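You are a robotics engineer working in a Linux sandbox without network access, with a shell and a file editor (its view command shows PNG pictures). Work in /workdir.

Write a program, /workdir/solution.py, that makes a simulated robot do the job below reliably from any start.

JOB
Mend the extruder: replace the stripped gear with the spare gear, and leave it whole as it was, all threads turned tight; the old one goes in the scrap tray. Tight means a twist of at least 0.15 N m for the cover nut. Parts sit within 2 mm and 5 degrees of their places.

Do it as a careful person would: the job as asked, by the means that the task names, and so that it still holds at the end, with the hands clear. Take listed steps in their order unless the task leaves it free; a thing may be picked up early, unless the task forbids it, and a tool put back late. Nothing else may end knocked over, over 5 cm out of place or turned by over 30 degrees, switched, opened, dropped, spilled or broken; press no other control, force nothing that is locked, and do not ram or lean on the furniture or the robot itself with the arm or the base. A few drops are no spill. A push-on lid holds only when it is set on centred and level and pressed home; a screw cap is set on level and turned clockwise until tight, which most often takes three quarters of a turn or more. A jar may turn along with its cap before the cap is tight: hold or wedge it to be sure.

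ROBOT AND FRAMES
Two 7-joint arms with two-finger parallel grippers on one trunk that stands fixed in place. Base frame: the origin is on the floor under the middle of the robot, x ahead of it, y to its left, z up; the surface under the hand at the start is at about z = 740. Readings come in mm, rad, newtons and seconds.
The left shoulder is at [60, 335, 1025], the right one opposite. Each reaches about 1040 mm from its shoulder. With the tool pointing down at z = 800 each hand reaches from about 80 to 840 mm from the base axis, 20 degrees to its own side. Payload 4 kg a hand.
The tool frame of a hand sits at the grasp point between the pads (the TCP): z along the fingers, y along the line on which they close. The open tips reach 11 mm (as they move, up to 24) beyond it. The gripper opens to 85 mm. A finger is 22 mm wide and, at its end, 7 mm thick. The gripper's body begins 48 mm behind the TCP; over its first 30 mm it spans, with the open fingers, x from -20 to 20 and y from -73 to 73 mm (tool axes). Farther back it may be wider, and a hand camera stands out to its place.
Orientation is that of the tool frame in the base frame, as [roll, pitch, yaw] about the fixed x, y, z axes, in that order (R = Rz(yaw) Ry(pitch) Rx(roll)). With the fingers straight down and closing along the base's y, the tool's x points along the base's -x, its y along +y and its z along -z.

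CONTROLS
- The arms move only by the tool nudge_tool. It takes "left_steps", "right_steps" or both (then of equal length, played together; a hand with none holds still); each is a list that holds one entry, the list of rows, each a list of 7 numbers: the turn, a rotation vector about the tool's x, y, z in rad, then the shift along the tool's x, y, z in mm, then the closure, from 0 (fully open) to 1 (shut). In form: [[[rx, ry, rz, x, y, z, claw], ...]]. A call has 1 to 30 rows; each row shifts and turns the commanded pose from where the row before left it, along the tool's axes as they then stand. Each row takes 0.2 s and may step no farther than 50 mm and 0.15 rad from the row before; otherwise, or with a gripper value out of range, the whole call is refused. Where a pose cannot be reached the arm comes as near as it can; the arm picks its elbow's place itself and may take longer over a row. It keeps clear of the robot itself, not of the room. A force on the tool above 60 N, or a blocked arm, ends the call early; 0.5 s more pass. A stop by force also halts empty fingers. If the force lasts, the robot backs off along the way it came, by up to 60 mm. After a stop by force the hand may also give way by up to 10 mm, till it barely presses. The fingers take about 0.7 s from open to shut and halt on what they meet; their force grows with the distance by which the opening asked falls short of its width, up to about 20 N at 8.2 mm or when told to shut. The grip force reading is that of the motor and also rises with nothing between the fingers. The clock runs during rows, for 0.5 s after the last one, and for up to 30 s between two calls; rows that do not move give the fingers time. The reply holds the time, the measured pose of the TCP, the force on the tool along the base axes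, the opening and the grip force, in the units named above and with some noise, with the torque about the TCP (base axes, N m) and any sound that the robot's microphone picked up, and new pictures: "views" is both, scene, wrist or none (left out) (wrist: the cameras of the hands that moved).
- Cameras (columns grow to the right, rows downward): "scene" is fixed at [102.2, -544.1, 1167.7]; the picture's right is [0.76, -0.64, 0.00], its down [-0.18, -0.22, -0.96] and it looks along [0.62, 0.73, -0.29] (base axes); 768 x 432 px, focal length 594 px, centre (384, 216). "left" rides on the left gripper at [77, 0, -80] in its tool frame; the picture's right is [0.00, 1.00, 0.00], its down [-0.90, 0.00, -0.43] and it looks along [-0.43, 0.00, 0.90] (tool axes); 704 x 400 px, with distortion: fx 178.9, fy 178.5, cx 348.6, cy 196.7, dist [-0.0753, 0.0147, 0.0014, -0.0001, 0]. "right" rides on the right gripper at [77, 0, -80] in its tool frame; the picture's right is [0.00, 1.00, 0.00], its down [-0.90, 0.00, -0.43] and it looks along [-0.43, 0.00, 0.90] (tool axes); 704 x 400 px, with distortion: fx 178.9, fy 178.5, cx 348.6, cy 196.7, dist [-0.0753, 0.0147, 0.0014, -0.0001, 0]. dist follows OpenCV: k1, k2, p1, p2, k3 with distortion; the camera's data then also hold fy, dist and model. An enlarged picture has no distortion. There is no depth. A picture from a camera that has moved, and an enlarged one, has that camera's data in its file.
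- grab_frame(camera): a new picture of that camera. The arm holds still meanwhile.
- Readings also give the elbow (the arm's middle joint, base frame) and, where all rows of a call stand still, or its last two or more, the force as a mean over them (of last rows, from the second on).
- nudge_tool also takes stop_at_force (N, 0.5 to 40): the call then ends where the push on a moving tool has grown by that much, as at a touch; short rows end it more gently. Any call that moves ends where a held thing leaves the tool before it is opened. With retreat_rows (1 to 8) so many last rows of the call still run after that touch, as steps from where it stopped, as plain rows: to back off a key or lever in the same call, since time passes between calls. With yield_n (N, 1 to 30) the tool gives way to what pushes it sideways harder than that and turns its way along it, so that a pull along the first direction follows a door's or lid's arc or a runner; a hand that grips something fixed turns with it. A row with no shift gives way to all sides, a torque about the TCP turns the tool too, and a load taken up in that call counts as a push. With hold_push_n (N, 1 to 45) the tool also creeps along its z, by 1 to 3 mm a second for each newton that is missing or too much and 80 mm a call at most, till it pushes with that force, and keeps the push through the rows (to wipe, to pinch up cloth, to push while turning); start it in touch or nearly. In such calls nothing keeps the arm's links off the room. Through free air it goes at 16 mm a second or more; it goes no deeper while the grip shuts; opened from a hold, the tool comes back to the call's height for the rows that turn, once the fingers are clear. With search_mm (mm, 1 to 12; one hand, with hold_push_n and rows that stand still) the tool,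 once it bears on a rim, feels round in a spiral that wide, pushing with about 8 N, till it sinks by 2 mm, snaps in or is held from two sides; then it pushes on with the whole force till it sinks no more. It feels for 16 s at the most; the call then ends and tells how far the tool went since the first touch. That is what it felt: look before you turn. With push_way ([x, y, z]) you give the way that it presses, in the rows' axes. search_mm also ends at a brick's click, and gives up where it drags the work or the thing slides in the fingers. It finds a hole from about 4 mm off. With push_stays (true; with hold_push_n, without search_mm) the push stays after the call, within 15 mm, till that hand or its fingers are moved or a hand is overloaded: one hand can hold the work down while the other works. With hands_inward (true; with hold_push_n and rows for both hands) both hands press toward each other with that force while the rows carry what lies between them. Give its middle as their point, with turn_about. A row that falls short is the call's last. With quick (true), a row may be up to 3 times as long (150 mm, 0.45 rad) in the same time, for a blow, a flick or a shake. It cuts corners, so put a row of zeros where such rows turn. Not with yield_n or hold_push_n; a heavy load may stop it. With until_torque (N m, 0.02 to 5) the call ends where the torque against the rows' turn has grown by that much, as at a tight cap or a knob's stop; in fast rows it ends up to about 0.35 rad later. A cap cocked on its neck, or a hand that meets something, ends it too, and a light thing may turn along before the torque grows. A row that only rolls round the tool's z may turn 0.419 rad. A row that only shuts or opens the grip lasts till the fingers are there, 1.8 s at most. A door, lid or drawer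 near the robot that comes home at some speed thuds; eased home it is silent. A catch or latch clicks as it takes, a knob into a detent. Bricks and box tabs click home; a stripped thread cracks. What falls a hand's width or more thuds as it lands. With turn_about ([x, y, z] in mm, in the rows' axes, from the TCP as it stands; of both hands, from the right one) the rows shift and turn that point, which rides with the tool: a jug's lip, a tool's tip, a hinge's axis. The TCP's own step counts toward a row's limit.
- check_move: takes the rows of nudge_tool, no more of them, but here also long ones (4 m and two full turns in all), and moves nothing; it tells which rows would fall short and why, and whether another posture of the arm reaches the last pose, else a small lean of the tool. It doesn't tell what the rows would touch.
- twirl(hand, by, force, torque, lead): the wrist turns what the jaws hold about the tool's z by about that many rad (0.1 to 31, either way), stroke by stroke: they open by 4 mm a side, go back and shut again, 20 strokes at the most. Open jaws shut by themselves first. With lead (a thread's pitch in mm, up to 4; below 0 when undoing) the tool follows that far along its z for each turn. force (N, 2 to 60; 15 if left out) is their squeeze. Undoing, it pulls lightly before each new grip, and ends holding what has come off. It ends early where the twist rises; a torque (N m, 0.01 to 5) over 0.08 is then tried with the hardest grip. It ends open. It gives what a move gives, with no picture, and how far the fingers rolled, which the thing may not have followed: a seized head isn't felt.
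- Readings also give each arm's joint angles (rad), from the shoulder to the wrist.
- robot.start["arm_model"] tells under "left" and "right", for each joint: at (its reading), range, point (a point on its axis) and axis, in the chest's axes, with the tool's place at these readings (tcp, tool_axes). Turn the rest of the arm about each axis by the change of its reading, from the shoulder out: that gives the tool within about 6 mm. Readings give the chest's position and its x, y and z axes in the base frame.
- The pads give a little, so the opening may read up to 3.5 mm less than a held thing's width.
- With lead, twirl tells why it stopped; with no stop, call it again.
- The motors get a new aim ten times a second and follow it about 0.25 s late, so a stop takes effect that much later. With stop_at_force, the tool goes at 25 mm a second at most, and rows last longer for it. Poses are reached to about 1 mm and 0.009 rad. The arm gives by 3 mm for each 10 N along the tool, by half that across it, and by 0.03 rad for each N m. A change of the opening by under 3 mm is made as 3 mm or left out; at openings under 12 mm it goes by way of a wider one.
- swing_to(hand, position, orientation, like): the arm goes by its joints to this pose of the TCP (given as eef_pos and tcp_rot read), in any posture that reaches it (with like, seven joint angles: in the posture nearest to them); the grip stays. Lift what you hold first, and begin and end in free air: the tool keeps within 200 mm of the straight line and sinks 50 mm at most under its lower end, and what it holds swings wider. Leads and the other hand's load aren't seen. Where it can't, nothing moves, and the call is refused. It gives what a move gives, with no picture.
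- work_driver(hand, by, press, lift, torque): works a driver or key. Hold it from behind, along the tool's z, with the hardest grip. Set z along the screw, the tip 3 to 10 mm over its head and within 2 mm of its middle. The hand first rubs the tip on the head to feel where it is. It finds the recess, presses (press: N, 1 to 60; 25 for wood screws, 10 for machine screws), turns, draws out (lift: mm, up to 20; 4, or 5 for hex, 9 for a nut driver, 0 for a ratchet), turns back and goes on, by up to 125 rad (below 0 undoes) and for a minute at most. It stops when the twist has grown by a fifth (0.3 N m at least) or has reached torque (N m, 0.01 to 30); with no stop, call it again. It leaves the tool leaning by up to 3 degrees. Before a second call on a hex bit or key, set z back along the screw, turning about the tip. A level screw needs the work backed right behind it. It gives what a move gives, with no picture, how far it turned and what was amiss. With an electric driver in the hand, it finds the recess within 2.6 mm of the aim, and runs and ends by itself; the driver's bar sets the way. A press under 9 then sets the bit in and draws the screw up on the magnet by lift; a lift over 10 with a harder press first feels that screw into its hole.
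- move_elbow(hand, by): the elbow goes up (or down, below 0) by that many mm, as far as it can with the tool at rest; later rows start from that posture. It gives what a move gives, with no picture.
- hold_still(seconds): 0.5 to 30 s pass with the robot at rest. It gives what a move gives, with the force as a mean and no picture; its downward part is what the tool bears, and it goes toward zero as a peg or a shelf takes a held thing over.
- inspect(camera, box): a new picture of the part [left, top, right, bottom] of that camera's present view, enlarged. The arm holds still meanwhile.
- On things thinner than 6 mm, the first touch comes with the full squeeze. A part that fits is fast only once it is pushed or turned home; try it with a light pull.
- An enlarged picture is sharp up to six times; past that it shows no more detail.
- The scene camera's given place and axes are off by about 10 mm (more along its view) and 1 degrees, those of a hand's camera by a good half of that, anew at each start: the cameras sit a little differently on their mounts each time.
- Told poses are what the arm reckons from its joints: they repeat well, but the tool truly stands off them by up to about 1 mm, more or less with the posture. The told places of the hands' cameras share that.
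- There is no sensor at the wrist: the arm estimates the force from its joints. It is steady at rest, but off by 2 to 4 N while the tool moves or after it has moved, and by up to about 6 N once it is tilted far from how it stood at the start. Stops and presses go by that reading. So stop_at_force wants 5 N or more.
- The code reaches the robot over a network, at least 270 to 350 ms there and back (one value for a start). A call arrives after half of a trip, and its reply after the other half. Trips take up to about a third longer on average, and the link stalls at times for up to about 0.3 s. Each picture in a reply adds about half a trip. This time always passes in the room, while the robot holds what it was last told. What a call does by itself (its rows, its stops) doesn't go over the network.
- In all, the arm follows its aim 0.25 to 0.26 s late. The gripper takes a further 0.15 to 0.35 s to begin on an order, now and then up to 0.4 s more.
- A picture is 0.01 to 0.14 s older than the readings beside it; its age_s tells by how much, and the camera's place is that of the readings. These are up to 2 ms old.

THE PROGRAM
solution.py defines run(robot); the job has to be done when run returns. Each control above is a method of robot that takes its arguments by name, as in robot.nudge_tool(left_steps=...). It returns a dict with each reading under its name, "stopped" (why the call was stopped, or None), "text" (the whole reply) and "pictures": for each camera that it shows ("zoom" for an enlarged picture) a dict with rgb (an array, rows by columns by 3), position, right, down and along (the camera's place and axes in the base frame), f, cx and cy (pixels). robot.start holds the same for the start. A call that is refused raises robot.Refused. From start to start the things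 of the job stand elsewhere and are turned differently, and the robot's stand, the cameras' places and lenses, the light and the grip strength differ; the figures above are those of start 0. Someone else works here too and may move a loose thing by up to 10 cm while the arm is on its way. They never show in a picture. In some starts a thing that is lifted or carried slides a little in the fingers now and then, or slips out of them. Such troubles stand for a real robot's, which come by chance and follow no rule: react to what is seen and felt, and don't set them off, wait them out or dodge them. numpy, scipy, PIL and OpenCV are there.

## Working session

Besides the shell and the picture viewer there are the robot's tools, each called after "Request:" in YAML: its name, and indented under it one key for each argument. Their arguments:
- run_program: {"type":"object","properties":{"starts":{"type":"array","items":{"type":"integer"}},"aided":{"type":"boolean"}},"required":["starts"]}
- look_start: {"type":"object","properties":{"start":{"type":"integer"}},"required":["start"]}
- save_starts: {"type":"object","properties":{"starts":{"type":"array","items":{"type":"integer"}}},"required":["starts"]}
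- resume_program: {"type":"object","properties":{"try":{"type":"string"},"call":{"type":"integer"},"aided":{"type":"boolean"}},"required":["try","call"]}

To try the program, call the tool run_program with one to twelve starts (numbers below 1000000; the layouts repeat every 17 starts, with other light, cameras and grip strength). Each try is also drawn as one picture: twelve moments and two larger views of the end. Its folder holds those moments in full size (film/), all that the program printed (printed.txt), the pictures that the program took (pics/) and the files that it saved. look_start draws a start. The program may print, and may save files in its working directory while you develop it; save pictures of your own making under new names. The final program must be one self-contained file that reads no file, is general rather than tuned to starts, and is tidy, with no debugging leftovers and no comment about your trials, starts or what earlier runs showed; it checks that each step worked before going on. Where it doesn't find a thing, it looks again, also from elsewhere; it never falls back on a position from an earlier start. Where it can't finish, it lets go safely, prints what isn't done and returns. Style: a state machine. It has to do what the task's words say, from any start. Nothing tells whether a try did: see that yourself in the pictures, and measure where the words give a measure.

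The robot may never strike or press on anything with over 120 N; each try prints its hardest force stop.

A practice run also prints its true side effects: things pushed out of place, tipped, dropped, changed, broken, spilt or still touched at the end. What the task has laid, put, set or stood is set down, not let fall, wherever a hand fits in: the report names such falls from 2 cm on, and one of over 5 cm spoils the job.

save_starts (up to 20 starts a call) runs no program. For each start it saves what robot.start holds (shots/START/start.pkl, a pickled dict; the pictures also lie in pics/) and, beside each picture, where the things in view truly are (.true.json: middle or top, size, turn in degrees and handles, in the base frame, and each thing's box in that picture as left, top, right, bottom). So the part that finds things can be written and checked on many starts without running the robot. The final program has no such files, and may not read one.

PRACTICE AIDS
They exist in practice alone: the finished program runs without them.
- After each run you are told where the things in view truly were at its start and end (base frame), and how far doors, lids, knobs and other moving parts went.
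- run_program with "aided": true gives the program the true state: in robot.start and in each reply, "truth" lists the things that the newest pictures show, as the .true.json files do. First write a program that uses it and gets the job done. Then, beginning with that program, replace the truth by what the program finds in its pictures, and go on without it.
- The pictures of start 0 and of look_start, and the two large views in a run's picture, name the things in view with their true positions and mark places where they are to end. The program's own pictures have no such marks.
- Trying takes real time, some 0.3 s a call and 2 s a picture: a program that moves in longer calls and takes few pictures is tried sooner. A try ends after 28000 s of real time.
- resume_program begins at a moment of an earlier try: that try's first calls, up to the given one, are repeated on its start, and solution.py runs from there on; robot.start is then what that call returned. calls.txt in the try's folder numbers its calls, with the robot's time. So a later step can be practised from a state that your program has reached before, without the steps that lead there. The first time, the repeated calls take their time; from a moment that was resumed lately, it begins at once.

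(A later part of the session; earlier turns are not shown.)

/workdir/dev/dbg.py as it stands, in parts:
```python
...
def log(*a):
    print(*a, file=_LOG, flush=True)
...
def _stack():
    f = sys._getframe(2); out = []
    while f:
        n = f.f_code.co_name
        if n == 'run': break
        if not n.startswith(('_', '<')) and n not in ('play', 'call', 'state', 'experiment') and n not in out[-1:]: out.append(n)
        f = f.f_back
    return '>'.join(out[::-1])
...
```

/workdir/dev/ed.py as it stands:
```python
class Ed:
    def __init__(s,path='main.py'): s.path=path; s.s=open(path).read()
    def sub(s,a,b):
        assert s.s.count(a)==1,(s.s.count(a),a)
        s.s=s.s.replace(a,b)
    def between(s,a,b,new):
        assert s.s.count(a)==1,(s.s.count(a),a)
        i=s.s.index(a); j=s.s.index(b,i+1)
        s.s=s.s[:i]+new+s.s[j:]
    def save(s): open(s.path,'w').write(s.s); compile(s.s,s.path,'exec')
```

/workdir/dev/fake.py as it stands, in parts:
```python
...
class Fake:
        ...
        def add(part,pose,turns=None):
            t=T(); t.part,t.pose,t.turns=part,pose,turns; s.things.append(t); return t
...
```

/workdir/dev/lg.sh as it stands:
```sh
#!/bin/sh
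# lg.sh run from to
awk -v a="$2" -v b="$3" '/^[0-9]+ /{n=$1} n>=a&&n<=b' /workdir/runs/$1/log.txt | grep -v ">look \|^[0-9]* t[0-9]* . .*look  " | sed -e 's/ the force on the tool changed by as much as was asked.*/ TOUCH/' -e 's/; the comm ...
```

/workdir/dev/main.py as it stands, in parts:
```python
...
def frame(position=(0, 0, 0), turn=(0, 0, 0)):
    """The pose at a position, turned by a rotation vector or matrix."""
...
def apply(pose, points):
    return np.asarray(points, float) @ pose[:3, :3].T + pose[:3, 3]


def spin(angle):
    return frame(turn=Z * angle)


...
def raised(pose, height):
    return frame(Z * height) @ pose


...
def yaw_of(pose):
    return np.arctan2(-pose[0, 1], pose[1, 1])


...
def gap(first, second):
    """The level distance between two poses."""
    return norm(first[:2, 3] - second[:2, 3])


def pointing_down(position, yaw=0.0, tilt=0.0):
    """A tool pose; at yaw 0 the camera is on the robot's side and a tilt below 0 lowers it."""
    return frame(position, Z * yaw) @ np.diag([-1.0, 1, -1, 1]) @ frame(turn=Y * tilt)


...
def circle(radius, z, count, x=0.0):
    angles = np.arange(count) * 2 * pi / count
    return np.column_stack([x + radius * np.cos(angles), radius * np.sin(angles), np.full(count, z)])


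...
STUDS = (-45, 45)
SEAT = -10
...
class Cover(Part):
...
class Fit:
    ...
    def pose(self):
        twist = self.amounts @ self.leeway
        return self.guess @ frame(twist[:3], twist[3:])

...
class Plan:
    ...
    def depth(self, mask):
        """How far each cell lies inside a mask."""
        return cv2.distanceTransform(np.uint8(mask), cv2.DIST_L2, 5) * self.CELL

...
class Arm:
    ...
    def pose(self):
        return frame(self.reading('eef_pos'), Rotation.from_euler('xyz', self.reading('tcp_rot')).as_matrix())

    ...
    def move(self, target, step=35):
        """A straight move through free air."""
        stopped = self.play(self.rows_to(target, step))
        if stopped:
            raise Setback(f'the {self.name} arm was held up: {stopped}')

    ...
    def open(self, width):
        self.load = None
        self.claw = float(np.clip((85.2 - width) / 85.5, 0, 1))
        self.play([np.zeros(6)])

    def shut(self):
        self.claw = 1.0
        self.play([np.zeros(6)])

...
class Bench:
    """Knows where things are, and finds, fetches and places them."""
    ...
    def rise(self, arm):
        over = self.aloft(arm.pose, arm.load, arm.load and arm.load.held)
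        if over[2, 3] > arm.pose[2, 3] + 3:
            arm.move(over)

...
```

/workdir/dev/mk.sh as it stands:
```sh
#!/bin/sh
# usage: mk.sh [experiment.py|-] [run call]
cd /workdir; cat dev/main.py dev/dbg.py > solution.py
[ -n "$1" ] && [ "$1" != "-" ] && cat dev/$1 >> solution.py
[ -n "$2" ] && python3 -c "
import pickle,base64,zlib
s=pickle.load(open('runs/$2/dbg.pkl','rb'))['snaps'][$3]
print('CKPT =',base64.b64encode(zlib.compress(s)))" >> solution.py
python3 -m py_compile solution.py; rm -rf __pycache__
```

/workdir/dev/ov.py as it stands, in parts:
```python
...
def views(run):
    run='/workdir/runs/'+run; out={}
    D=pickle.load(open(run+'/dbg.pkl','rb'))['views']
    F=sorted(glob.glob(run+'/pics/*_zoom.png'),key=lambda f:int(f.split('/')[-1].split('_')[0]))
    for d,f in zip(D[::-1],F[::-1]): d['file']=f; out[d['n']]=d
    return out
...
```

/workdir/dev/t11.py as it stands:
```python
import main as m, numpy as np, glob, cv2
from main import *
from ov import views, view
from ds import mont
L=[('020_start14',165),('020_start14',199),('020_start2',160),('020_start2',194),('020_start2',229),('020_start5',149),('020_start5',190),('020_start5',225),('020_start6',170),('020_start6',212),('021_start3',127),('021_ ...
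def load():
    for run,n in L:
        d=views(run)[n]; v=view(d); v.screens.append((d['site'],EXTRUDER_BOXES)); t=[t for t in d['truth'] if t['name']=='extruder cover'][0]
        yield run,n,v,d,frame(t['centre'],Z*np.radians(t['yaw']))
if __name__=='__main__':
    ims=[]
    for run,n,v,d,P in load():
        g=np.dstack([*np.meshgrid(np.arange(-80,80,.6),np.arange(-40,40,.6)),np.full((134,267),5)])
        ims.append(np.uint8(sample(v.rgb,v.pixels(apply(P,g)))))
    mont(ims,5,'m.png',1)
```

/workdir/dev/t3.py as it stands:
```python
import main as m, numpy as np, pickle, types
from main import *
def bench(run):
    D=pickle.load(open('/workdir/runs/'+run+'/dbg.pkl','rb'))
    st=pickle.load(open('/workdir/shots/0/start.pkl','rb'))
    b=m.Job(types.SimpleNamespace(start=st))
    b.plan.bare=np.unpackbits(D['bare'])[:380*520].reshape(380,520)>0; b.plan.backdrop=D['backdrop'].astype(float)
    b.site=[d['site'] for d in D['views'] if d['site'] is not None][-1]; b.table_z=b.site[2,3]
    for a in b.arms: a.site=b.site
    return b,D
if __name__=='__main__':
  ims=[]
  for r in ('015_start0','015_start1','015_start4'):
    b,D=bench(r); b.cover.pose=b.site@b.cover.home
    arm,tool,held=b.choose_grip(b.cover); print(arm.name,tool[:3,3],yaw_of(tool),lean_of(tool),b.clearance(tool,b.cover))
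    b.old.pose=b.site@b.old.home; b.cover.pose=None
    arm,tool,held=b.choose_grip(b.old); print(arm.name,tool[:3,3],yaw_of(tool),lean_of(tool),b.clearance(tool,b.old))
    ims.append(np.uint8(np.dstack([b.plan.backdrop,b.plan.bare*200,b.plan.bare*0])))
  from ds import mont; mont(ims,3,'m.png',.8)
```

View /workdir/dev/m.png

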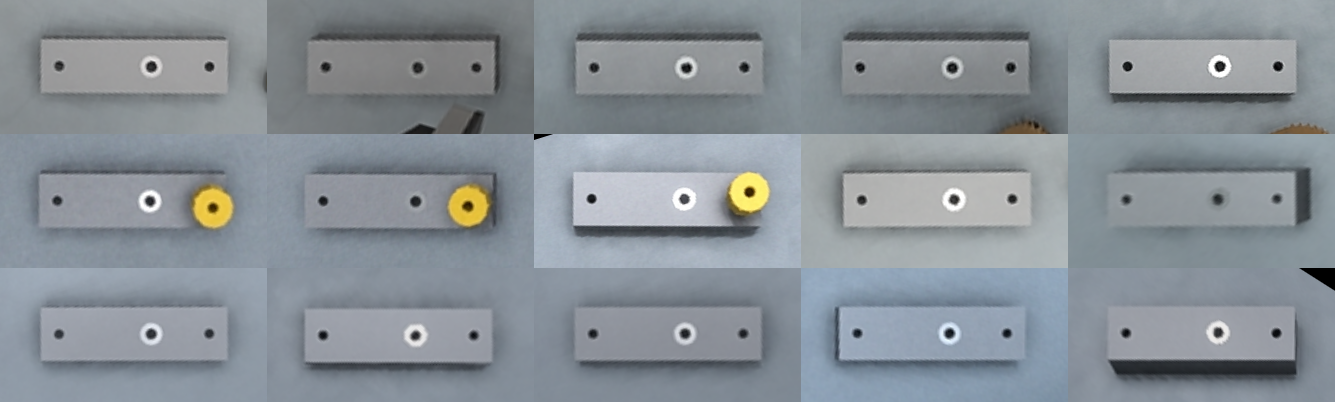

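```bash
cd /workdir/dev; python3 - <<'EOF'
from ed import Ed
e=Ed()
e.between("        size = int(part.radius / self.CELL) + 8\n","        best, poses = ","""        yaws = np.arange(0, part.symmetry, 0.05) if part.symmetry else [0.0]
        scores = [np.min([self.match(like, apply(spin(yaw), patch)) for patch in part.patches], 0) for yaw in yaws]
""")
e.sub("    def spots(self, view",'''    def match(self, image, patch):
        """For each cell, by how much an image is stronger on a patch than round about it."""
        size = int(abs(patch).max() / self.CELL) + 8
        shape = np.zeros((2 * size + 1, 2 * size + 1), np.uint8)
        cv2.fillPoly(shape, [np.int32(np.rint(patch[:, 1::-1] / self.CELL + size))], 1)
        distance = self.depth(shape == 0)
        rim = (distance > 4) & (distance < 12)
        return cv2.filter2D(np.float32(image), -1, shape / shape.sum() - rim / rim.sum())

    def spots(self, view''')
e.save()
EOF
cat > t12.py <<'EOF'
from t11 import *
from t3 import bench
import time
D=[(r,n,v,d,P,bench(r)[0]) for r,n,v,d,P in load() if r!='020_start5']
for name,r,xs,sym,(a,w) in (('two',2.5,STUDS,pi,(.9,.35)),('three',2.5,(*STUDS,SEAT),2*pi,(.9,.35)),('three2',2,(*STUDS,SEAT),2*pi,(1.,.5)),('two2',2,STUDS,pi,(1.,.5))):
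    c=Cover('c'); c.__class__=type('C',(Cover,),dict(patches=[circle(r,0,8,x) for x in xs],symmetry=sym,likeness=staticmethod(lambda r,g,b:(a-np.maximum(r,g))/w))); out=[]; t=time.process_time()
    for run,n,v,d,P,b in D:
        S=b.plan.spots(v,c,b.table_z,c.stand); rank=[i for i,s in enumerate(S) if gap(s,P)<14]
        out.append('%d/%d e%.0f y%.0f'%(rank[0],len(S),gap(S[rank[0]],P),(np.degrees(yaw_of(S[rank[0]])-yaw_of(P))+90)%180-90) if rank else 'MISS/%d'%len(S))
    print(name,' | '.join(out),'%.1fs'%((time.process_time()-t)/len(D)))
EOF
python3 t12.py
```

```text
two 1/5 e1 y1 | 3/5 e4 y1 | 0/5 e8 y12 | 0/5 e7 y12 | MISS/5 | 1/5 e2 y-2 | MISS/5 | 4/5 e0 y-1 | MISS/5 | 3/5 e8 y-13 | MISS/5 | 1/5 e4 y-13 2.1s
three 0/5 e1 y1 | 1/5 e4 y1 | 0/4 e3 y1 | 0/5 e3 y1 | MISS/5 | 0/5 e2 y-2 | MISS/5 | 0/5 e0 y-1 | MISS/5 | 1/5 e0 y-1 | 2/5 e2 y-1 | MISS/4 4.2s
three2 0/5 e1 y1 | 0/5 e4 y1 | 0/4 e3 y-2 | MISS/5 | 0/5 e1 y1 | 0/5 e2 y-2 | MISS/5 | 0/5 e0 y-1 | MISS/5 | 2/5 e0 y-1 | 1/5 e2 y-1 | 0/5 e6 y-1 4.2s
two2 1/5 e1 y1 | 1/5 e4 y1 | 0/5 e3 y-2 | 2/5 e7 y12 | 0/5 e9 y12 | 0/5 e2 y-2 | MISS/5 | 2/5 e0 y-1 | MISS/5 | 2/5 e0 y-1 | 2/5 e2 y-1 | 1/5 e6 y-1 2.1s
```

```bash
cd /workdir/dev; cat > t12.py <<'EOF'
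from t11 import *
from t3 import bench
import time
D=[(r,n,v,d,P,bench(r)[0]) for r,n,v,d,P in load()]
def lk(k,g):
  def f(red,green,blue):
    ring=np.pad(np.zeros((k,k),np.uint8),1,constant_values=1)
    return cv2.dilate(g*(1-green/(cv2.erode(green,ring)+.02))-.2,np.ones((3,3)))
  return f
for name,r,xs,sym,f in (('two',1.5,STUDS,pi,lk(5,2.5)),('three',1.5,(*STUDS,SEAT),2*pi,lk(5,2.5)),('two3',1.5,STUDS,pi,lk(3,2.5))):
    c=Cover('c'); c.__class__=type('C',(Cover,),dict(patches=[circle(r,0,8,x) for x in xs],symmetry=sym,likeness=staticmethod(f))); out=[]; t=time.process_time()
    for run,n,v,d,P,b in D:
        S=b.plan.spots(v,c,b.table_z,c.stand); rank=[i for i,s in enumerate(S) if gap(s,P)<14]
        out.append('%d/%d e%.0f y%.0f'%(rank[0],len(S),gap(S[rank[0]],P),(np.degrees(yaw_of(S[rank[0]])-yaw_of(P))+90)%180-90) if rank else 'MISS/%d'%len(S))
    print(name,' | '.join(out),'%.1fs'%((time.process_time()-t)/len(D)))
EOF
python3 t12.py
```

```text
two 0/5 e1 y1 | 0/5 e4 y1 | 0/5 e3 y1 | 1/5 e3 y1 | MISS/5 | 0/5 e4 y2 | 0/4 e6 y2 | 0/5 e4 y-4 | 0/5 e2 y1 | 0/5 e6 y1 | 0/2 e0 y2 | 0/5 e0 y2 | 0/4 e0 y2 | 0/5 e0 y-1 | 0/2 e6 y-1 2.1s
three 0/3 e1 y1 | 0/4 e4 y1 | 0/1 e3 y1 | 0/3 e3 y1 | 0/4 e1 y1 | 0/2 e2 y2 | 0/1 e4 y2 | 0/3 e4 y-4 | 0/1 e2 y1 | 0/3 e6 y1 | 0/1 e0 y2 | 0/3 e0 y2 | 0/2 e0 y2 | 0/2 e0 y-1 | 0/2 e6 y-1 4.2s
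two3 0/5 e1 y1 | 0/5 e4 y1 | 0/5 e3 y1 | 0/5 e3 y1 | 0/5 e1 y1 | 0/5 e4 y2 | 0/5 e4 y2 | 1/5 e6 y-1 | 0/5 e2 y1 | 0/5 e4 y1 | 0/3 e0 y-1 | 0/5 e2 y-1 | 0/5 e2 y2 | 0/5 e3 y-1 | 0/3 e6 y2 2.1s
```

```bash
cd /workdir/dev; python3 - <<'EOF'
from ed import Ed
e=Ed()
e.sub("patches = [circle(2.5, 0, 8, x) for x in STUDS]","patches = [circle(1.5, 0, 8, x) for x in (*STUDS, SEAT)]")
e.sub("period, symmetry, fit_yaw, play = 2 * pi, pi, 0.15, 0.02","period, symmetry, fit_yaw, play = 2 * pi, 2 * pi, 0.15, 0.02")
e.sub("        return (0.9 - np.maximum(red, green)) / 0.35\n",'''        """It has the table's colour, but its holes are dots that are darker than all round them."""
        round_about = cv2.erode(green, np.pad(np.zeros((5, 5), np.uint8), 1, constant_values=1))
        return cv2.dilate(2.3 - 2.5 * green / (round_about + 0.02), np.ones((3, 3)))
''')
e.sub("# a turn that leaves its footprint the same; 0 if that is round","# a turn after which it looks the same from afar; 0 if it is round")
e.save()
EOF
cat > x3.py <<'EOF'
_rnd = np.random.default_rng(0); _dropped = set(); _travel0 = Bench.travel
def _travel(self, arm, target):
    part = arm.load; key = (id(part), 'insert' in _stack())
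    if part and key not in _dropped and 'recover' not in _stack() and 'let_go' not in _stack() and _rnd.random() < ODDS.get(part.name, 0):
        _dropped.add(key); self.rise(arm)
        p = apply(self.site, (_rnd.uniform(-90, 90), _rnd.uniform(95, 170), 0))
        if min(norm(p[:2] - o.pose[:2, 3]) - o.radius for o in self.parts if o is not part and not o.lost) > 35:
            tilt = 0 if part is self.cover else _rnd.uniform(0.6, 1.4)
            over = frame([*p[:2], arm.pose[2, 3]], arm.pose[:3, :3]) if part is self.cover else pointing_down(p + Z * 150, 2.2 * arm.side)
            _travel0(self, arm, over); back = arm.pose
            if tilt:
                arm.move(arm.pose @ frame(turn=Y * tilt)); arm.move(raised(arm.pose, -_rnd.uniform(30, 90)))
            arm.load = None; arm.open(part.width + 16); arm.move(raised(arm.pose, 60)); arm.move(back); arm.claw = 1.0; arm.load = part
            log('DROP', part.name, 'tilt %.2f' % tilt); arm.shut()
    _dropped.add(key)
    _travel0(self, arm, target)
Bench.travel = _travel
ODDS = {'cover nut': .7, 'cover': .3, 'stripped gear': .9, 'spare gear': .9}
def experiment(job, state):
    global _rnd
    _rnd = np.random.default_rng(int(abs(job.link.readings['left_eef_pos'][0] * 1000 + job.link.readings['right_eef_pos'][1] * 10)))
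    job.run(state)
EOF
sed -i "s/(id(part), 'insert' in _stack())/(id(part), 'insert' in _stack() or 'put_home' in _stack())/" x3.py
python3 fake.py 2 q $(seq 20 39) | head; ./mk.sh x3.py
```

```text
seed 27 layout 8 FAILED calls 173 clock 755 cpu 1
     114 SLIP cover tilt 0 at [-20.  79.   5.] @lift_cover>park>travel>move
     114 >> lift_cover: the cover slipped out of the fingers @
     172 >> fit_cover: no hand can get at the cover @
     173 >> Not done: refit the cover, tighten the nuts @
```

Request:
run_program:
  starts: [0,2,5,7,10,11]
  aided: true

```text
start 0: the program ran to its end; ended at 1538 s after 527 calls; force stops 0; side effects: none; picture: runs/022_start0/film.png
truly, at the start (base frame, mm): spare gear middle [706.0, -97.0, 759.0], turned -147.0 degrees; extruder cover middle [631.0, 23.0, 825.0], turned -90.0 degrees; cover nut middle [631.0, 68.0, 837.0], turned -90.0 degrees; cover nut middle [631.0, -22.0, 837.0], turned -90.0 degrees; stripped gear middle [631.0, 13.0, 808.0], turned -84.0 degrees; scrap tray top [594.0, 160.0, 744.0], turned -10.0 degrees; yellow fuse middle [605.0, -274.0, 756.0], turned -90.0 degrees; blue motor driver middle [657.0, -274.0, 759.0], turned -90.0 degrees; wireless module middle [605.0, -364.0, 754.0], turned -90.0 degrees; gold motor driver middle [657.0, -319.0, 759.0], turned -90.0 degrees; scrap tray middle [594.0, 160.0, 749.0], turned 170.0 degrees; blue motor driver middle [657.0, -364.0, 759.0], turned -90.0 degrees
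truly, at the end (base frame, mm): spare gear middle [631.0, 13.0, 808.0], turned -144.0 degrees; extruder cover middle [631.0, 24.0, 825.0], turned -90.0 degrees; cover nut middle [631.0, 68.0, 837.0], turned 173.0 degrees; cover nut middle [631.0, -22.0, 837.0], turned -108.0 degrees; stripped gear middle [595.0, 159.0, 763.0], turned -100.0 degrees; scrap tray top [594.0, 160.0, 744.0], turned -10.0 degrees; yellow fuse middle [605.0, -274.0, 756.0], turned -90.0 degrees; wireless module middle [605.0, -364.0, 754.0], turned -90.0 degrees; scrap tray middle [594.0, 160.0, 749.0], turned 170.0 degrees; gold motor driver middle [657.0, -319.0, 759.0], turned -90.0 degrees; blue motor driver middle [657.0, -274.0, 759.0], turned -90.0 degrees; blue motor driver middle [657.0, -364.0, 759.0], turned -90.0 degrees; blue motor driver middle [657.0, -409.0, 759.0], turned -90.0 degrees
unscrew: the cover nut slipped out of the fingers
screw_on: the cover nut slipped out of the fingers
The extruder is mended.
clock 1537.7 calls 527 pics 94 cpu 48

start 2: the program ran to its end; ended at 2154 s after 914 calls; force stops 0; side effects: none; picture: runs/022_start2/film.png
truly, at the start (base frame, mm): spare gear middle [706.0, -243.0, 759.0], turned 172.0 degrees; extruder cover middle [631.0, -126.0, 825.0], turned -90.0 degrees; cover nut middle [631.0, -81.0, 837.0], turned -90.0 degrees; cover nut middle [631.0, -171.0, 837.0], turned -90.0 degrees; stripped gear middle [631.0, -136.0, 808.0], turned -84.0 degrees; scrap tray top [631.0, 89.0, 744.0], turned 90.0 degrees; red fuse middle [605.0, -469.0, 756.0], turned -90.0 degrees; blue motor driver middle [657.0, -424.0, 759.0], turned -90.0 degrees; gold motor driver middle [657.0, -469.0, 759.0],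 turned -90.0 degrees; wireless module middle [605.0, -514.0, 754.0], turned -90.0 degrees; blue motor driver middle [657.0, -514.0, 759.0], turned -90.0 degrees; scrap tray middle [631.0, 89.0, 749.0], turned -90.0 degrees; blue motor driver middle [657.0, -559.0, 759.0], turned -90.0 degrees
truly, at the end (base frame, mm): spare gear middle [631.0, -136.0, 808.0], turned 169.0 degrees; extruder cover middle [472.0, -132.0, 756.0], turned -96.0 degrees; cover nut middle [572.0, -166.0, 747.0], turned -6.0 degrees; cover nut middle [430.0, 38.0, 747.0], turned -177.0 degrees; stripped gear middle [632.0, 86.0, 763.0], turned -48.0 degrees; scrap tray top [631.0, 89.0, 744.0], turned 90.0 degrees; scrap tray middle [631.0, 89.0, 749.0], turned -90.0 degrees; blue motor driver middle [657.0, -424.0, 759.0], turned -90.0 degrees; wireless module middle [605.0, -514.0, 754.0], turned -90.0 degrees; gold motor driver middle [657.0, -469.0, 759.0], turned -90.0 degrees; extruder leaflet middle [894.0, -135.0, 873.0], turned -93.0 degrees; blue motor driver middle [657.0, -514.0, 759.0], turned -90.0 degrees
unscrew: the cover nut slipped out of the fingers
unscrew: the cover nut slipped out of the fingers
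lift_cover: the cover slipped out of the fingers
fit_cover: the cover slipped out of the fingers
fit_cover: the cover is nowhere to be seen
fit_cover: the cover is nowhere to be seen
fit_cover: the cover is nowhere to be seen
fit_cover: the cover is nowhere to be seen
fit_cover: the cover is nowhere to be seen
fit_cover: the cover is nowhere to be seen
fit_cover: the cover is nowhere to be seen
Not done: refit the cover, tighten the nuts
clock 2153.5 calls 914 pics 290 cpu 446

start 5: the program ran to its end; ended at 1429 s after 460 calls; force stops 0; side effects: none; picture: runs/022_start5/film.png
truly, at the start (base frame, mm): spare gear middle [707.0, -247.0, 759.0], turned -8.0 degrees; extruder cover middle [631.0, -76.0, 825.0], turned -90.0 degrees; cover nut middle [631.0, -31.0, 837.0], turned -90.0 degrees; cover nut middle [631.0, -121.0, 837.0], turned -90.0 degrees; stripped gear middle [631.0, -86.0, 808.0], turned -84.0 degrees; scrap tray top [631.0, 139.0, 744.0], turned 90.0 degrees; scrap tray middle [631.0, 139.0, 749.0], turned -90.0 degrees; yellow fuse middle [605.0, -374.0, 756.0], turned -90.0 degrees; red fuse middle [605.0, -419.0, 756.0], turned -90.0 degrees; blue motor driver middle [657.0, -374.0, 759.0], turned -90.0 degrees
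truly, at the end (base frame, mm): spare gear middle [631.0, -86.0, 808.0], turned -12.0 degrees; extruder cover middle [632.0, -76.0, 825.0], turned -90.0 degrees; cover nut middle [631.0, -31.0, 837.0], turned 27.0 degrees; cover nut middle [631.0, -121.0, 837.0], turned 151.0 degrees; stripped gear middle [631.0, 139.0, 763.0], turned -96.0 degrees; scrap tray top [631.0, 139.0, 744.0], turned 90.0 degrees; yellow fuse middle [605.0, -374.0, 756.0], turned -90.0 degrees; red fuse middle [605.0, -419.0, 756.0], turned -90.0 degrees; wireless module middle [605.0, -464.0, 754.0], turned -90.0 degrees; blue motor driver middle [657.0, -374.0, 759.0], turned -90.0 degrees; gold motor driver middle [657.0, -419.0, 759.0], turned -90.0 degrees; scrap tray middle [631.0, 139.0, 749.0], turned -90.0 degrees; blue motor driver middle [657.0, -464.0, 759.0], turned -90.0 degrees; blue motor driver middle [657.0, -509.0, 759.0], turned -90.0 degrees
lift_cover: the cover slipped out of the fingers
screw_on: the cover nut slipped out of the fingers
screw_on: the cover nut slipped out of the fingers
The extruder is mended.
clock 1428.9 calls 460 pics 84 cpu 42

start 7: the program ran to its end; ended at 1469 s after 460 calls; force stops 0; side effects: none; picture: runs/022_start7/film.png
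truly, at the start (base frame, mm): spare gear middle [399.0, 96.0, 759.0], turned -85.0 degrees; extruder cover middle [581.0, 74.0, 825.0], turned -90.0 degrees; cover nut middle [581.0, 119.0, 837.0], turned -90.0 degrees; cover nut middle [581.0, 29.0, 837.0], turned -90.0 degrees; stripped gear middle [581.0, 64.0, 808.0], turned -84.0 degrees; scrap tray top [581.0, 289.0, 744.0], turned 90.0 degrees; scrap tray middle [581.0, 289.0, 749.0], turned -90.0 degrees; yellow fuse middle [555.0, -224.0, 756.0], turned -90.0 degrees; blue motor driver middle [607.0, -224.0, 759.0], turned -90.0 degrees; red fuse middle [555.0, -269.0, 756.0], turned -90.0 degrees; gold motor driver middle [607.0, -269.0, 759.0], turned -90.0 degrees; wireless module middle [555.0, -314.0, 754.0], turned -90.0 degrees; blue motor driver middle [607.0, -314.0, 759.0], turned -90.0 degrees; extruder leaflet middle [815.0, 203.0, 873.0], turned -94.0 degrees; blue motor driver middle [607.0, -359.0, 759.0], turned -90.0 degrees
truly, at the end (base frame, mm): spare gear middle [581.0, 63.0, 808.0], turned -72.0 degrees; extruder cover middle [582.0, 74.0, 825.0], turned -90.0 degrees; cover nut middle [581.0, 119.0, 837.0], turned 143.0 degrees; cover nut middle [581.0, 29.0, 837.0], turned -113.0 degrees; stripped gear middle [581.0, 289.0, 763.0], turned -108.0 degrees; scrap tray top [581.0, 289.0, 744.0], turned 90.0 degrees; red fuse middle [555.0, -269.0, 756.0], turned -90.0 degrees; wireless module middle [555.0, -314.0, 754.0], turned -90.0 degrees; yellow fuse middle [555.0, -224.0, 756.0], turned -90.0 degrees; scrap tray middle [581.0, 289.0, 749.0], turned -90.0 degrees; blue motor driver middle [607.0, -314.0, 759.0], turned -90.0 degrees; gold motor driver middle [607.0,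 -269.0, 759.0], turned -90.0 degrees; blue motor driver middle [607.0, -359.0, 759.0], turned -90.0 degrees; blue motor driver middle [607.0, -224.0, 759.0], turned -90.0 degrees
unscrew: the cover nut slipped out of the fingers
lift_cover: the cover slipped out of the fingers
The extruder is mended.
clock 1468.6 calls 460 pics 87 cpu 42

start 10: the program ran to its end; ended at 2334 s after 1055 calls; force stops 0; side effects: none; picture: runs/022_start10/film.png
truly, at the start (base frame, mm): spare gear middle [524.0, 112.0, 759.0], turned 4.0 degrees; extruder cover middle [681.0, 23.0, 825.0], turned -90.0 degrees; cover nut middle [681.0, 68.0, 837.0], turned -90.0 degrees; cover nut middle [681.0, -22.0, 837.0], turned -90.0 degrees; stripped gear middle [681.0, 13.0, 808.0], turned -84.0 degrees; scrap tray top [634.0, 153.0, 744.0], turned 18.0 degrees; scrap tray middle [634.0, 153.0, 749.0], turned -162.0 degrees; yellow fuse middle [655.0, -274.0, 756.0], turned -90.0 degrees; red fuse middle [655.0, -319.0, 756.0], turned -90.0 degrees; blue motor driver middle [707.0, -274.0, 759.0], turned -90.0 degrees
truly, at the end (base frame, mm): spare gear middle [681.0, 14.0, 808.0], turned 120.0 degrees; extruder cover middle [682.0, 24.0, 825.0], turned -90.0 degrees; cover nut middle [681.0, 68.0, 837.0], turned -135.0 degrees; cover nut middle [681.0, -22.0, 837.0], turned 130.0 degrees; stripped gear middle [634.0, 153.0, 763.0], turned -6.0 degrees; scrap tray top [634.0, 153.0, 744.0], turned 18.0 degrees; red fuse middle [655.0, -319.0, 756.0], turned -90.0 degrees; yellow fuse middle [655.0, -274.0, 756.0], turned -90.0 degrees; wireless module middle [655.0, -364.0, 754.0], turned -90.0 degrees; scrap tray middle [634.0, 153.0, 749.0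], turned -162.0 degrees; gold motor driver middle [707.0, -319.0, 759.0], turned -90.0 degrees; blue motor driver middle [707.0, -274.0, 759.0], turned -90.0 degrees; blue motor driver middle [707.0, -364.0, 759.0], turned -90.0 degrees; blue motor driver middle [707.0, -409.0, 759.0], turned -90.0 degrees
unscrew: the cover nut slipped out of the fingers
unscrew: the hand met something on its way to the cover nut
unscrew: the hand met something on its way to the cover nut
unscrew: the hand met something on its way to the cover nut
unscrew: the hand met something on its way to the cover nut
unscrew: the hand met something on its way to the cover nut
lift_cover: the cover is not where it was
scrap_gear: the stripped gear slipped out of the fingers
fit_gear: the spare gear slipped out of the fingers
fit_cover: the cover slipped out of the fingers
screw_on: the cover nut slipped out of the fingers
screw_on: no hand can get at the cover nut
screw_on: no hand can get at the cover nut
screw_on: no hand can get at the cover nut
screw_on: no hand can get at the cover nut
screw_on: no hand can get at the cover nut
screw_on: no hand can get at the cover nut
screw_on: the cover nut slipped out of the fingers
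screw_on: the hand met something on its way to the cover nut
The extruder is mended.
clock 2333.8 calls 1055 pics 206 cpu 178

start 11: the program ran to its end; ended at 1388 s after 448 calls; force stops 0; side effects: none; picture: runs/022_start11/film.png
truly, at the start (base frame, mm): spare gear middle [505.0, 56.0, 759.0], turned -10.0 degrees; extruder cover middle [631.0, 24.0, 825.0], turned -90.0 degrees; cover nut middle [631.0, 69.0, 837.0], turned -90.0 degrees; cover nut middle [631.0, -21.0, 837.0], turned -90.0 degrees; stripped gear middle [631.0, 14.0, 808.0], turned -84.0 degrees; scrap tray top [631.0, 239.0, 744.0], turned 90.0 degrees; yellow fuse middle [605.0, -274.0, 756.0], turned -90.0 degrees; red fuse middle [605.0, -319.0, 756.0], turned -90.0 degrees; blue motor driver middle [657.0, -274.0, 759.0], turned -90.0 degrees; scrap tray middle [631.0, 239.0, 749.0], turned -90.0 degrees; gold motor driver middle [657.0, -319.0, 759.0], turned -90.0 degrees; wireless module middle [605.0, -364.0, 754.0], turned -90.0 degrees
truly, at the end (base frame, mm): spare gear middle [631.0, 13.0, 808.0], turned 109.0 degrees; extruder cover middle [631.0, 23.0, 825.0], turned -90.0 degrees; cover nut middle [631.0, 69.0, 837.0], turned -119.0 degrees; cover nut middle [631.0, -21.0, 837.0], turned -178.0 degrees; stripped gear middle [631.0, 238.0, 763.0], turned -108.0 degrees; scrap tray top [631.0, 239.0, 744.0], turned 90.0 degrees; yellow fuse middle [605.0, -274.0, 756.0], turned -90.0 degrees; wireless module middle [605.0, -364.0, 754.0], turned -90.0 degrees; scrap tray middle [631.0, 239.0, 749.0], turned -90.0 degrees; gold motor driver middle [657.0, -319.0, 759.0], turned -90.0 degrees; blue motor driver middle [657.0, -274.0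, 759.0], turned -90.0 degrees; blue motor driver middle [657.0, -364.0, 759.0], turned -90.0 degrees; blue motor driver middle [657.0, -409.0, 759.0], turned -90.0 degrees
unscrew: the cover nut slipped out of the fingers
fit_gear: the spare gear slipped out of the fingers
screw_on: the cover nut slipped out of the fingers
The extruder is mended.
clock 1387.5 calls 448 pics 85 cpu 40
```

```bash
cd /workdir/dev; cat > ev.sh <<'EOF'
#!/bin/sh
# the events of a run: setbacks, what examine found with the truth before it, grips of fallen parts
awk '/TRUTH/{t[$2 $3]=$0; last=$0} /^[0-9]+ t/{n=$1} /FIT anyhow/{a=$0} /EXAMINE/{sub(/.*err/,"err",a); print n, $0, a} /^!!!|^DROP/{print n,$0} /recover>take>grasp>shut|take>grasp>shut/&&/recover/{print}' /workdir/runs/$1/log.txt | sed 's/   */ /g; s/!!! SETBACK/!/' | cut -c1-150
EOF
chmod +x ev.sh; for s in 0 2 5 7 11 10; do echo "--- $s"; ./ev.sh 022_start$s | uniq -f1 | head -44; done
```

```text
--- 0
79 DROP cover nut tilt 1.24
80 ! the cover nut slipped out of the fingers
95 EXAMINE cover nut True [484.2 99.5 745.5] y-178.7 l2.2 up -1.00 err [ -2.3 8.4 -18.2] tyaw 98.0 ttilt 180.0
111 t377 l recover>take>grasp>shut [476.8, 105.9, 763.8] y2.41 F [0.4, -0.2, 2.4] Tz -0.15 w 22.1 19.6 
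132 EXAMINE cover nut True [404.7 199.7 749.1] y60.6 l89.6 up 0.01 err [ 0.8 3.7 -4.4] tyaw -30.0 ttilt 90.0
147 t433 l recover>take>grasp>shut [409.4, 207.1, 766.0] y1.05 F [0.8, -1.6, 0.8] Tz -0.14 w 21.8 19.8 
168 EXAMINE cover nut True [374.2 323.5 747.9] y74.9 l0.7 up 1.00 err [ 0.2 0.5 -1.6] tyaw -72.0 ttilt 0.0
397 DROP cover nut tilt 0.85
398 ! the cover nut slipped out of the fingers
412 EXAMINE cover nut True [540.4 -60.7 747.1] y123.9 l43.8 up 0.72 err [-1.6 3.3 -5.4] tyaw -168.0 ttilt 45.0
428 t1218 r recover>take>grasp>shut [538.9, -61.7, 769.9] y-0.87 F [0.0, -0.6, -0.3] Tz 0.06 w 22.1 19.6 
449 EXAMINE cover nut True [418.7 -44.4 749.1] y-1.4 l0.6 up 1.00 err [ 0.6 -1.5 -0.8] tyaw -168.0 ttilt 0.0
--- 2
79 DROP cover nut tilt 0.74
80 ! the cover nut slipped out of the fingers
94 EXAMINE cover nut True [500.3 -73.3 751.5] y50.3 l68.2 up 0.37 err [0.3 2.2 0.9] tyaw 172.0 ttilt 69.0
110 t376 l recover>take>grasp>shut [503.7, -65.4, 769.5] y1.10 F [1.1, -2.3, -0.8] Tz -0.59 w 22.1 34.2 
131 EXAMINE cover nut True [429.9 37.6 749.8] y1.8 l2.4 up 1.00 err [-0.3 0.2 -0.9] tyaw -177.0 ttilt 0.0
159 DROP cover nut tilt 1.19
160 ! the cover nut slipped out of the fingers
174 EXAMINE cover nut True [ 526.4 -119. 748.9] y-1.3 l0.8 up 1.00 err [ -4.9 -13.6 -21.2] tyaw -166.0 ttilt 0.0
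197 DROP cover tilt 0.00
198 ! the cover slipped out of the fingers
274 DROP cover tilt 0.00
275 ! the cover slipped out of the fingers
360 ! the cover is nowhere to be seen
--- 5
125 DROP cover tilt 0.00
126 ! the cover slipped out of the fingers
235 DROP cover nut tilt 1.04
236 ! the cover nut slipped out of the fingers
250 EXAMINE cover nut True [550.9 -79.7 750.6] y-1.4 l2.7 up 1.00 err [ -1.9 -8.8 -14.7] tyaw 180.0 ttilt 0.0
338 DROP cover nut tilt 1.13
339 ! the cover nut slipped out of the fingers
353 EXAMINE cover nut True [ 459.1 -157.5 747.2] y57.7 l88.5 up 0.03 err [ 0.3 1.8 -0.6] tyaw 150.0 ttilt 90.0
368 t1129 r recover>take>grasp>shut [462.6, -149.9, 769.5] y-2.12 F [-2.7, -0.3, 0.1] Tz 0.16 w 22.0 31.1 
392 EXAMINE cover nut True [459.4 -25.9 749.5] y-1.3 l0.2 up 1.00 err [-0.6 0. -0.2] tyaw 57.0 ttilt 0.0
--- 7
116 DROP cover nut tilt 0.89
117 ! the cover nut slipped out of the fingers
131 EXAMINE cover nut True [501.6 -8.3 744.8] y-178.6 l2.2 up -1.00 err [ -2.6 7.3 -16. ] tyaw -107.0 ttilt 180.0
146 t632 l recover>take>grasp>shut [501.6, -14.9, 766.6] y1.30 F [-1.9, 1.0, 4.4] Tz -0.46 w 22.0 22.0 
171 EXAMINE cover nut True [366.6 -34. 749. ] y28.4 l89.5 up 0.01 err [ -0.2 10. -17.8] tyaw -61.0 ttilt 90.0
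188 t711 r recover>take>grasp>shut [368.7, -34.6, 767.9] y-2.65 F [-1.8, 0.9, 1.8] Tz 0.1 w 21.7 21.7 
211 EXAMINE cover nut True [241.4 -57.9 748.3] y-1.3 l0.3 up 1.00 err [ -4.2 -10.7 -18.4] tyaw 164.0 ttilt 0.0
234 DROP cover tilt 0.00
235 ! the cover slipped out of the fingers
--- 11
115 DROP cover nut tilt 1.32
116 ! the cover nut slipped out of the fingers
130 EXAMINE cover nut True [543.8 -57.7 748.4] y2.6 l0.4 up 1.00 err [ -3.4 11.1 -17.5] tyaw 170.0 ttilt 0.0
206 DROP spare gear tilt 0.80
207 ! the spare gear slipped out of the fingers
221 EXAMINE spare gear True [555.5 0.2 758.9] y73.8 l23.7 up 0.92 err [-0.5 0.2 -0.1] tyaw 77.0 ttilt 23.0
364 DROP cover nut tilt 0.80
365 ! the cover nut slipped out of the fingers
379 EXAMINE cover nut True [523.1 3.7 749.7] y2.4 l1.7 up 1.00 err [ -3. 10.5 -16.4] tyaw -88.0 ttilt 0.0
--- 10
118 DROP cover nut tilt 1.21
119 ! the cover nut slipped out of the fingers
133 EXAMINE cover nut True [524.5 -43.8 745.1] y-178.5 l2.3 up -1.00 err [-0.5 0. -3.8] tyaw -98.0 ttilt 180.0
147 ! the hand met something on its way to the cover nut
161 EXAMINE cover nut True [524. -44.3 745.3] y-178.5 l2.2 up -1.00 err [-1. -0.4 -3.9] tyaw -98.0 ttilt 180.0
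175 ! the hand met something on its way to the cover nut
189 EXAMINE cover nut True [523.7 -44.2 745.3] y-178.5 l2.3 up -1.00 err [ 0.3 -3.7 3.7] tyaw -98.0 ttilt 180.0
203 ! the hand met something on its way to the cover nut
217 EXAMINE cover nut True [523.7 -44.5 745.2] y-178.5 l2.2 up -1.00 err [-1.2 -0.8 -3.7] tyaw -98.0 ttilt 180.0
231 ! the hand met something on its way to the cover nut
247 EXAMINE cover nut True [523.7 -44.3 745.4] y179.8 l2.3 up -1.00 err [-1.3 -0.4 -4. ] tyaw -98.0 ttilt 180.0
262 t792 l recover>take>grasp>shut [515.5, -41.2, 764.2] y2.70 F [2.5, 2.9, 3.9] Tz -0.25 w 21.8 26.9 
285 EXAMINE cover nut True [426.5 18.5 749.7] y59.0 l89.5 up 0.01 err [ -2. 11.5 -17.5] tyaw 150.0 ttilt 90.0
299 ! the hand met something on its way to the cover nut
314 EXAMINE cover nut True [426.2 18.2 749.3] y58.7 l89.8 up 0.00 err [ 0.2 2.1 -4. ] tyaw 150.0 ttilt 90.0
329 t893 l recover>take>grasp>shut [429.2, 24.9, 766.3] y1.29 F [0.2, 1.0, 5.2] Tz -0.27 w 23.0 26.3 
350 EXAMINE cover nut True [399.2 195.3 748.7] y74.8 l0.8 up 1.00 err [-0.8 -0.7 -0.8] tyaw -166.0 ttilt 0.0
355 ! the cover is not where it was
407 DROP stripped gear tilt 0.91
408 ! the stripped gear slipped out of the fingers
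422 EXAMINE stripped gear False [569.9 34.1 863.6] y155.9 l0.4 err [51. 60.5 -1. ] tyaw -22.0 ttilt 26.0
439 EXAMINE stripped gear True [539.8 -55.1 758.5] y5.0 l25.8 up 0.90 err [-1.2 -0.2 0.7] tyaw -22.0 ttilt 26.0
490 DROP spare gear tilt 0.94
491 ! the spare gear slipped out of the fingers
505 EXAMINE spare gear True [564. 28.5 759.7] y136.3 l0.2 up 1.00 err [-1. -0.5 0.7] tyaw 100.0 ttilt 0.0
553 DROP cover tilt 0.00
554 ! the cover slipped out of the fingers
608 DROP cover nut tilt 0.89
609 ! the cover nut slipped out of the fingers
623 EXAMINE cover nut True [633.9 85. 750.8] y140.0 l24.3 up 0.91 err [-1.1 -0. -0.7] tyaw 162.0 ttilt 25.0
623 ! no hand can get at the cover nut
638 EXAMINE cover nut False [633.9 85. 750.8] y140.0 l24.3 err [-1.1 0.4 -1.2] tyaw 162.0 ttilt 25.0
653 EXAMINE cover nut True [633.9 85.5 750.1] y41.2 l24.0 up 0.91 err [-0.4 -1.1 2.5] tyaw 162.0 ttilt 25.0
653 ! no hand can get at the cover nut
668 EXAMINE cover nut True [634.1 85.2 750.5] y69.7 l24.1 up 0.91 err [-0.7 0.2 -0.8] tyaw 162.0 ttilt 25.0
668 ! no hand can get at the cover nut
683 EXAMINE cover nut True [633.9 84.8 751.2] y139.9 l24.4 up 0.91 err [-1.1 -0.2 -0.3] tyaw 162.0 ttilt 25.0
683 ! no hand can get at the cover nut
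698 EXAMINE cover nut True [634. 84.9 751.2] y140.0 l24.2 up 0.91 err [-1. -0.1 -0.3] tyaw 162.0 ttilt 25.0
698 ! no hand can get at the cover nut
713 EXAMINE cover nut True [634. 85. 750.5] y69.6 l24.1 up 0.91 err [-1. 0.1 -1.5] tyaw 162.0 ttilt 25.0
713 ! no hand can get at the cover nut
728 EXAMINE cover nut False [634. 85. 750.5] y69.6 l24.1 err [-1. 0. -1.3] tyaw 162.0 ttilt 25.0
743 EXAMINE cover nut True [634.3 85.5 750.3] y-125.2 l39.7 up 0.77 err [-0.7 0.5 -1.2] tyaw 162.0 ttilt 25.0
```

```bash
cd /workdir/dev; ./lg.sh 022_start10 134 147 160 | grep -v TRUTH; ./lg.sh 022_start10 254 263 160 | grep -v TRUTH;  ./lg.sh 022_start10 293 299 160 | grep -v TRUTH; ./lg.sh 022_start10 351 358 160 | grep -v TRUTH; ./lg.sh 022_start7 188 198 160 | grep -v "TRUTH [^c]"; grep "TRUTH extr" ../runs/022_start2/log.txt | tail -2; ./ev.sh 022_start10 | tail -14; python3 - <<'EOF'
from ov import views
V=views('022_start2'); print([n for n in V if 275<n<300]); V=views('022_start10'); print([n for n in V if 350<n<360 or 610<n<625])
EOF
```

```text
136 t602 l take>reach_for>rise>move  [524.1,-43.2,884.3] y1.90 F [0.1,0.5,-1.4] T -0.14 w 0.0 21.6  
137 t603 l take>reach_for>open  [524.3,-43.0,884.1] y1.90 F [0.1,0.4,-1.4] T -0.14 w 38.1 0.1  
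138 t606 l take>reach_for>travel>move  [526.6,-34.8,883.8] y1.32 F [0.2,0.7,0.8] T -0.05 w 38.1 0.1  
   140 FIT fit_freely cover nut q0.71 [524.4 -44.3 743.6] y-178.5 l1.7 moved [-0.1 -0.5 -1.5] err [-0.6 -0.3 -5.9] tyaw -98.0 ttilt 180.0
141 t609 l take>reach_for>move  [527.0,-35.8,796.1] y1.31 F [0.3,0.3,-0.2] T -0.14 w 38.1 0.0  
   143 FIT fit_freely cover nut q0.74 [524.6 -44.3 743.6] y-178.5 l1.8 moved [0.2 0.  0. ] err [-0.4 -0.3 -5.9] tyaw -98.0 ttilt 180.0
144 t612 l take>reach_for>lower>move  [526.9,-35.3,786.4] y1.31 F [-0.2,0.2,0.4] T 0.14 w 38.1 0.1  
145 t613 l take>reach_for>lower>move  [527.1,-35.0,784.3] y1.32 F [0.3,0.2,0.0] T 0.07 w 38.1 0.0  
146 t615 l take>reach_for>lower>feel f6 [527.1,-35.6,763.3] y1.32 F [1.0,0.5,0.5] T -0.16 w 38.1 0.1  
147 t616 l take>reach_for>lower>feel f6 [527.3,-35.9,763.2] y1.31 F [0.6,1.1,5.6] T -0.15 w 38.4 1.0  
!!! SETBACK the hand met something on its way to the cover nut
255 t783 l take>reach_for>move  [516.3,-42.1,797.8] y2.69 F [1.9,0.3,-0.5] T 0.01 w 38.1 0.0  
   257 FIT fit_freely cover nut q0.73 [523.8 -46.1 744.6] y179.8 l1.2 moved [-0.3  0.  -0.3] err [-1.2 -2.1 -4.9] tyaw -98.0 ttilt 180.0
258 t786 l take>reach_for>lower>move  [515.8,-42.3,786.9] y2.69 F [1.9,-0.4,-1.0] T 0.06 w 38.1 0.1  
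259 t787 l take>reach_for>lower>move  [514.9,-41.6,785.1] y2.69 F [2.3,-0.4,-0.4] T 0.05 w 38.1 0.0  
260 t790 l take>reach_for>lower>feel f6 [516.2,-42.0,763.7] y2.68 F [1.9,0.3,-0.9] T 0.0 w 38.1 0.1  
261 t791 l take>reach_for>lower>feel f6 [515.5,-41.9,763.4] y2.70 F [3.0,1.9,2.5] T -0.19 w 38.4 0.9  
262 t792 l take>grasp>shut  [515.5,-41.2,764.2] y2.70 F [2.5,2.9,3.9] T -0.25 w 21.8 26.9  
263 t793 l take>lift>feel f14 [515.2,-42.5,767.4] y2.70 F [1.8,0.9,-1.3] T -0.21 w 21.8 27.2  
293 t842 l take>reach_for>move  [429.5,23.9,801.3] y1.03 F [0.6,0.6,0.1] T -0.06 w 38.7 0.1  
   295 FIT fit_freely cover nut q0.65 [428.8  18.7 745.8] y58.0 l87.2 moved [ 2.1  0.1 -2.9] err [ 2.8  2.7 -7.7] tyaw 150.0 ttilt 90.0
296 t846 l take>reach_for>lower>move  [431.8,23.7,788.6] y1.03 F [0.4,0.3,-0.3] T 0.09 w 38.4 0.0  
297 t847 l take>reach_for>lower>move  [431.3,22.1,785.9] y1.03 F [0.7,0.6,0.0] T 0.03 w 38.4 0.2  
298 t849 l take>reach_for>lower>feel f6 [432.0,23.3,765.6] y1.03 F [0.5,0.1,1.1] T -0.01 w 38.4 0.1  
299 t850 l take>reach_for>lower>feel f6 [432.0,23.3,765.5] y1.03 F [1.0,-0.3,5.4] T -0.02 w 38.7 0.1  
!!! SETBACK the hand met something on its way to the cover nut
353 t932 l take>reach_for>rise>move  [399.8,195.1,884.9] y1.90 F [0.6,-0.3,-1.7] T -0.12 w 38.1 0.0  
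354 t934 l take>reach_for>open  [400.0,195.1,884.4] y1.90 F [0.7,-0.3,-1.3] T -0.12 w 40.6 0.0  
355 t937 l take>reach_for>travel>move  [680.4,22.4,883.6] y1.57 F [0.4,0.2,-2.0] T 0.01 w 40.6 0.0  
   357 FIT measure cover q0.37 [680.1   9.4 826. ] y89.8 l0.0 moved [ -0.7 -13.7   0.8] err [ -0.9 -13.6   1. ] tyaw -90.0 ttilt 0.0
!!! SETBACK the cover is not where it was
=== RECOVER after call 357
358 t941 l find_again>travel>move  [676.8,25.5,884.4] y0.30 F [0.1,0.0,-1.9] T 0.02 w 40.6 0.0  
   360 FIT fit_freely cover q0.78 [680.1  22.7 826. ] y90.1 l0.6 moved [-0.6 -1.  -1.4] err [-0.9 -0.3  1. ] tyaw -90.0 ttilt 0.0
   360 FIT fit_freely cover q0.44 [674.8  22.8 838.2] y90.3 l3.4 moved [-6.  -0.9  2.8] err [-6.2 -0.2 13.2] tyaw -90.0 ttilt 0.0
   360 FIT fit_freely cover q0.25 [677.2  27.9 842.3] y90.0 l0.7 moved [-3.6  4.3 -1.1] err [-3.8  4.9 17.3] tyaw -90.0 ttilt 0.0
=== STATE lift_cover after call 360
188 t711 r take>grasp>shut  [368.7,-34.6,767.9] y-2.65 F [-1.8,0.9,1.8] T 0.1 w 21.7 21.7  
189 t713 r take>lift>feel f14 [368.6,-34.6,774.3] y-2.65 F [0.3,0.0,0.9] T -0.15 w 21.7 22.0  
190 t715 r take>lift>rise>move  [368.4,-34.5,888.2] y-2.65 F [-0.9,0.3,0.5] T -0.1 w 21.7 22.5  
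191 t721 r park>travel>move  [235.3,-52.8,882.8] y2.62 F [0.7,2.0,0.7] T -0.05 w 21.7 21.7  
192 t722 r park>travel>move  [235.0,-52.7,773.6] y2.62 F [0.5,2.5,1.6] T 0.06 w 21.7 22.0  
193 t724 r park>set_down>feel f6 [235.1,-52.9,764.0] y2.62 F [0.2,3.0,3.0] T -0.03 w 21.7 21.8 stopped in row 6 (right hand): TOUCH
194 t726 r park>set_down>release>open  [235.3,-53.0,764.0] y2.62 F [0.6,2.7,1.9] T -0.02 w 38.8 0.0  
195 t727 r park>set_down>release>move  [235.0,-53.2,793.4] y2.62 F [0.9,2.5,0.2] T -0.22 w 38.8 0.1  
196 t729 r find_again>search>travel>rise>move  [234.9,-52.5,883.6] y2.62 F [-1.1,1.9,0.3] T -0.05 w 38.8 0.1  
197 t732 r find_again>search>travel>wind_to>move  [387.7,-301.0,1021.3] y2.61 F [1.4,0.5,1.7] T 0.04 w 38.8 0.1  
198 t736 r find_again>search>travel>wind_to>roll  [388.0,-301.3,1021.0] y-0.30 F [-0.1,0.5,0.2] T 0.0 w 38.8 0.1  
      TRUTH extruder cover [499.0, -69.0, 745.0] yaw -97.0 tilt 0
      TRUTH extruder cover [472.0, -132.0, 756.0] yaw -96.0 tilt 90
713 ! no hand can get at the cover nut
728 EXAMINE cover nut False [634. 85. 750.5] y69.6 l24.1 err [-1. 0. -1.3] tyaw 162.0 ttilt 25.0
743 EXAMINE cover nut True [634.3 85.5 750.3] y-125.2 l39.7 up 0.77 err [-0.7 0.5 -1.2] tyaw 162.0 ttilt 25.0
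757 t1559 l recover>take>grasp>shut [633.4, 88.0, 768.4] y1.95 F [1.1, 0.9, 0.4] Tz -0.07 w 23.7 26.8 
778 EXAMINE cover nut True [448.5 -8.4 748.8] y1.3 l0.7 up 1.00 err [-0.6 0.8 -1. ] tyaw 100.0 ttilt 0.0
867 DROP cover nut tilt 0.81
868 ! the cover nut slipped out of the fingers
882 EXAMINE cover nut True [599.6 -55.1 745.5] y-178.7 l2.3 up -1.00 err [-1.5 0.1 -4.4] tyaw 157.0 ttilt 180.0
896 ! the hand met something on its way to the cover nut
912 EXAMINE cover nut True [599.6 -55.6 746.3] y-105.1 l2.7 up -1.00 err [-1.4 -0.6 -3.2] tyaw 157.0 ttilt 180.0
927 t1976 l recover>take>grasp>shut [594.2, -50.4, 764.8] y2.46 F [1.4, 2.1, 5.8] Tz -0.12 w 21.8 26.8 
950 EXAMINE cover nut True [475.9 -21.4 747.4] y46.1 l89.3 up 0.01 err [ 0.3 5.9 -7.4] tyaw 135.0 ttilt 90.0
965 t2036 l recover>take>grasp>shut [483.7, -18.1, 766.3] y0.81 F [-0.7, 1.5, 5.5] Tz -0.08 w 21.8 25.9 
986 EXAMINE cover nut True [445. 93.3 748.9] y1.5 l0.9 up 1.00 err [-1. -0.5 -0.8] tyaw -133.0 ttilt 0.0
[296, 294, 292, 290, 288, 286, 282, 280, 278]
[620, 615, 613, 357, 352]
```

```bash
cd /workdir/dev; python3 ov.py x.7 022_start2 278 292 022_start10 357 620 143 022_start7 211 2>&1 | tail -1; grep -n "SPOTS" ../runs/022_start2/log.txt | sed -n '8,14p' | cut -c1-150
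```

```text
KeyError: 211
183:   201 SPOTS cover [[500, -70], [624, -446]]
265:   278 SPOTS cover [[624, -514], [626, 78]]
272:   286 SPOTS cover [[232, 38], [226, 168], [602, -492], [224, -182], [230, -74]]
285:   300 SPOTS cover [[622, -496], [628, -406]]
292:   308 SPOTS cover []
294:   311 SPOTS cover [[628, 138]]
299:   317 SPOTS cover [[664, -474], [584, 104]]
```

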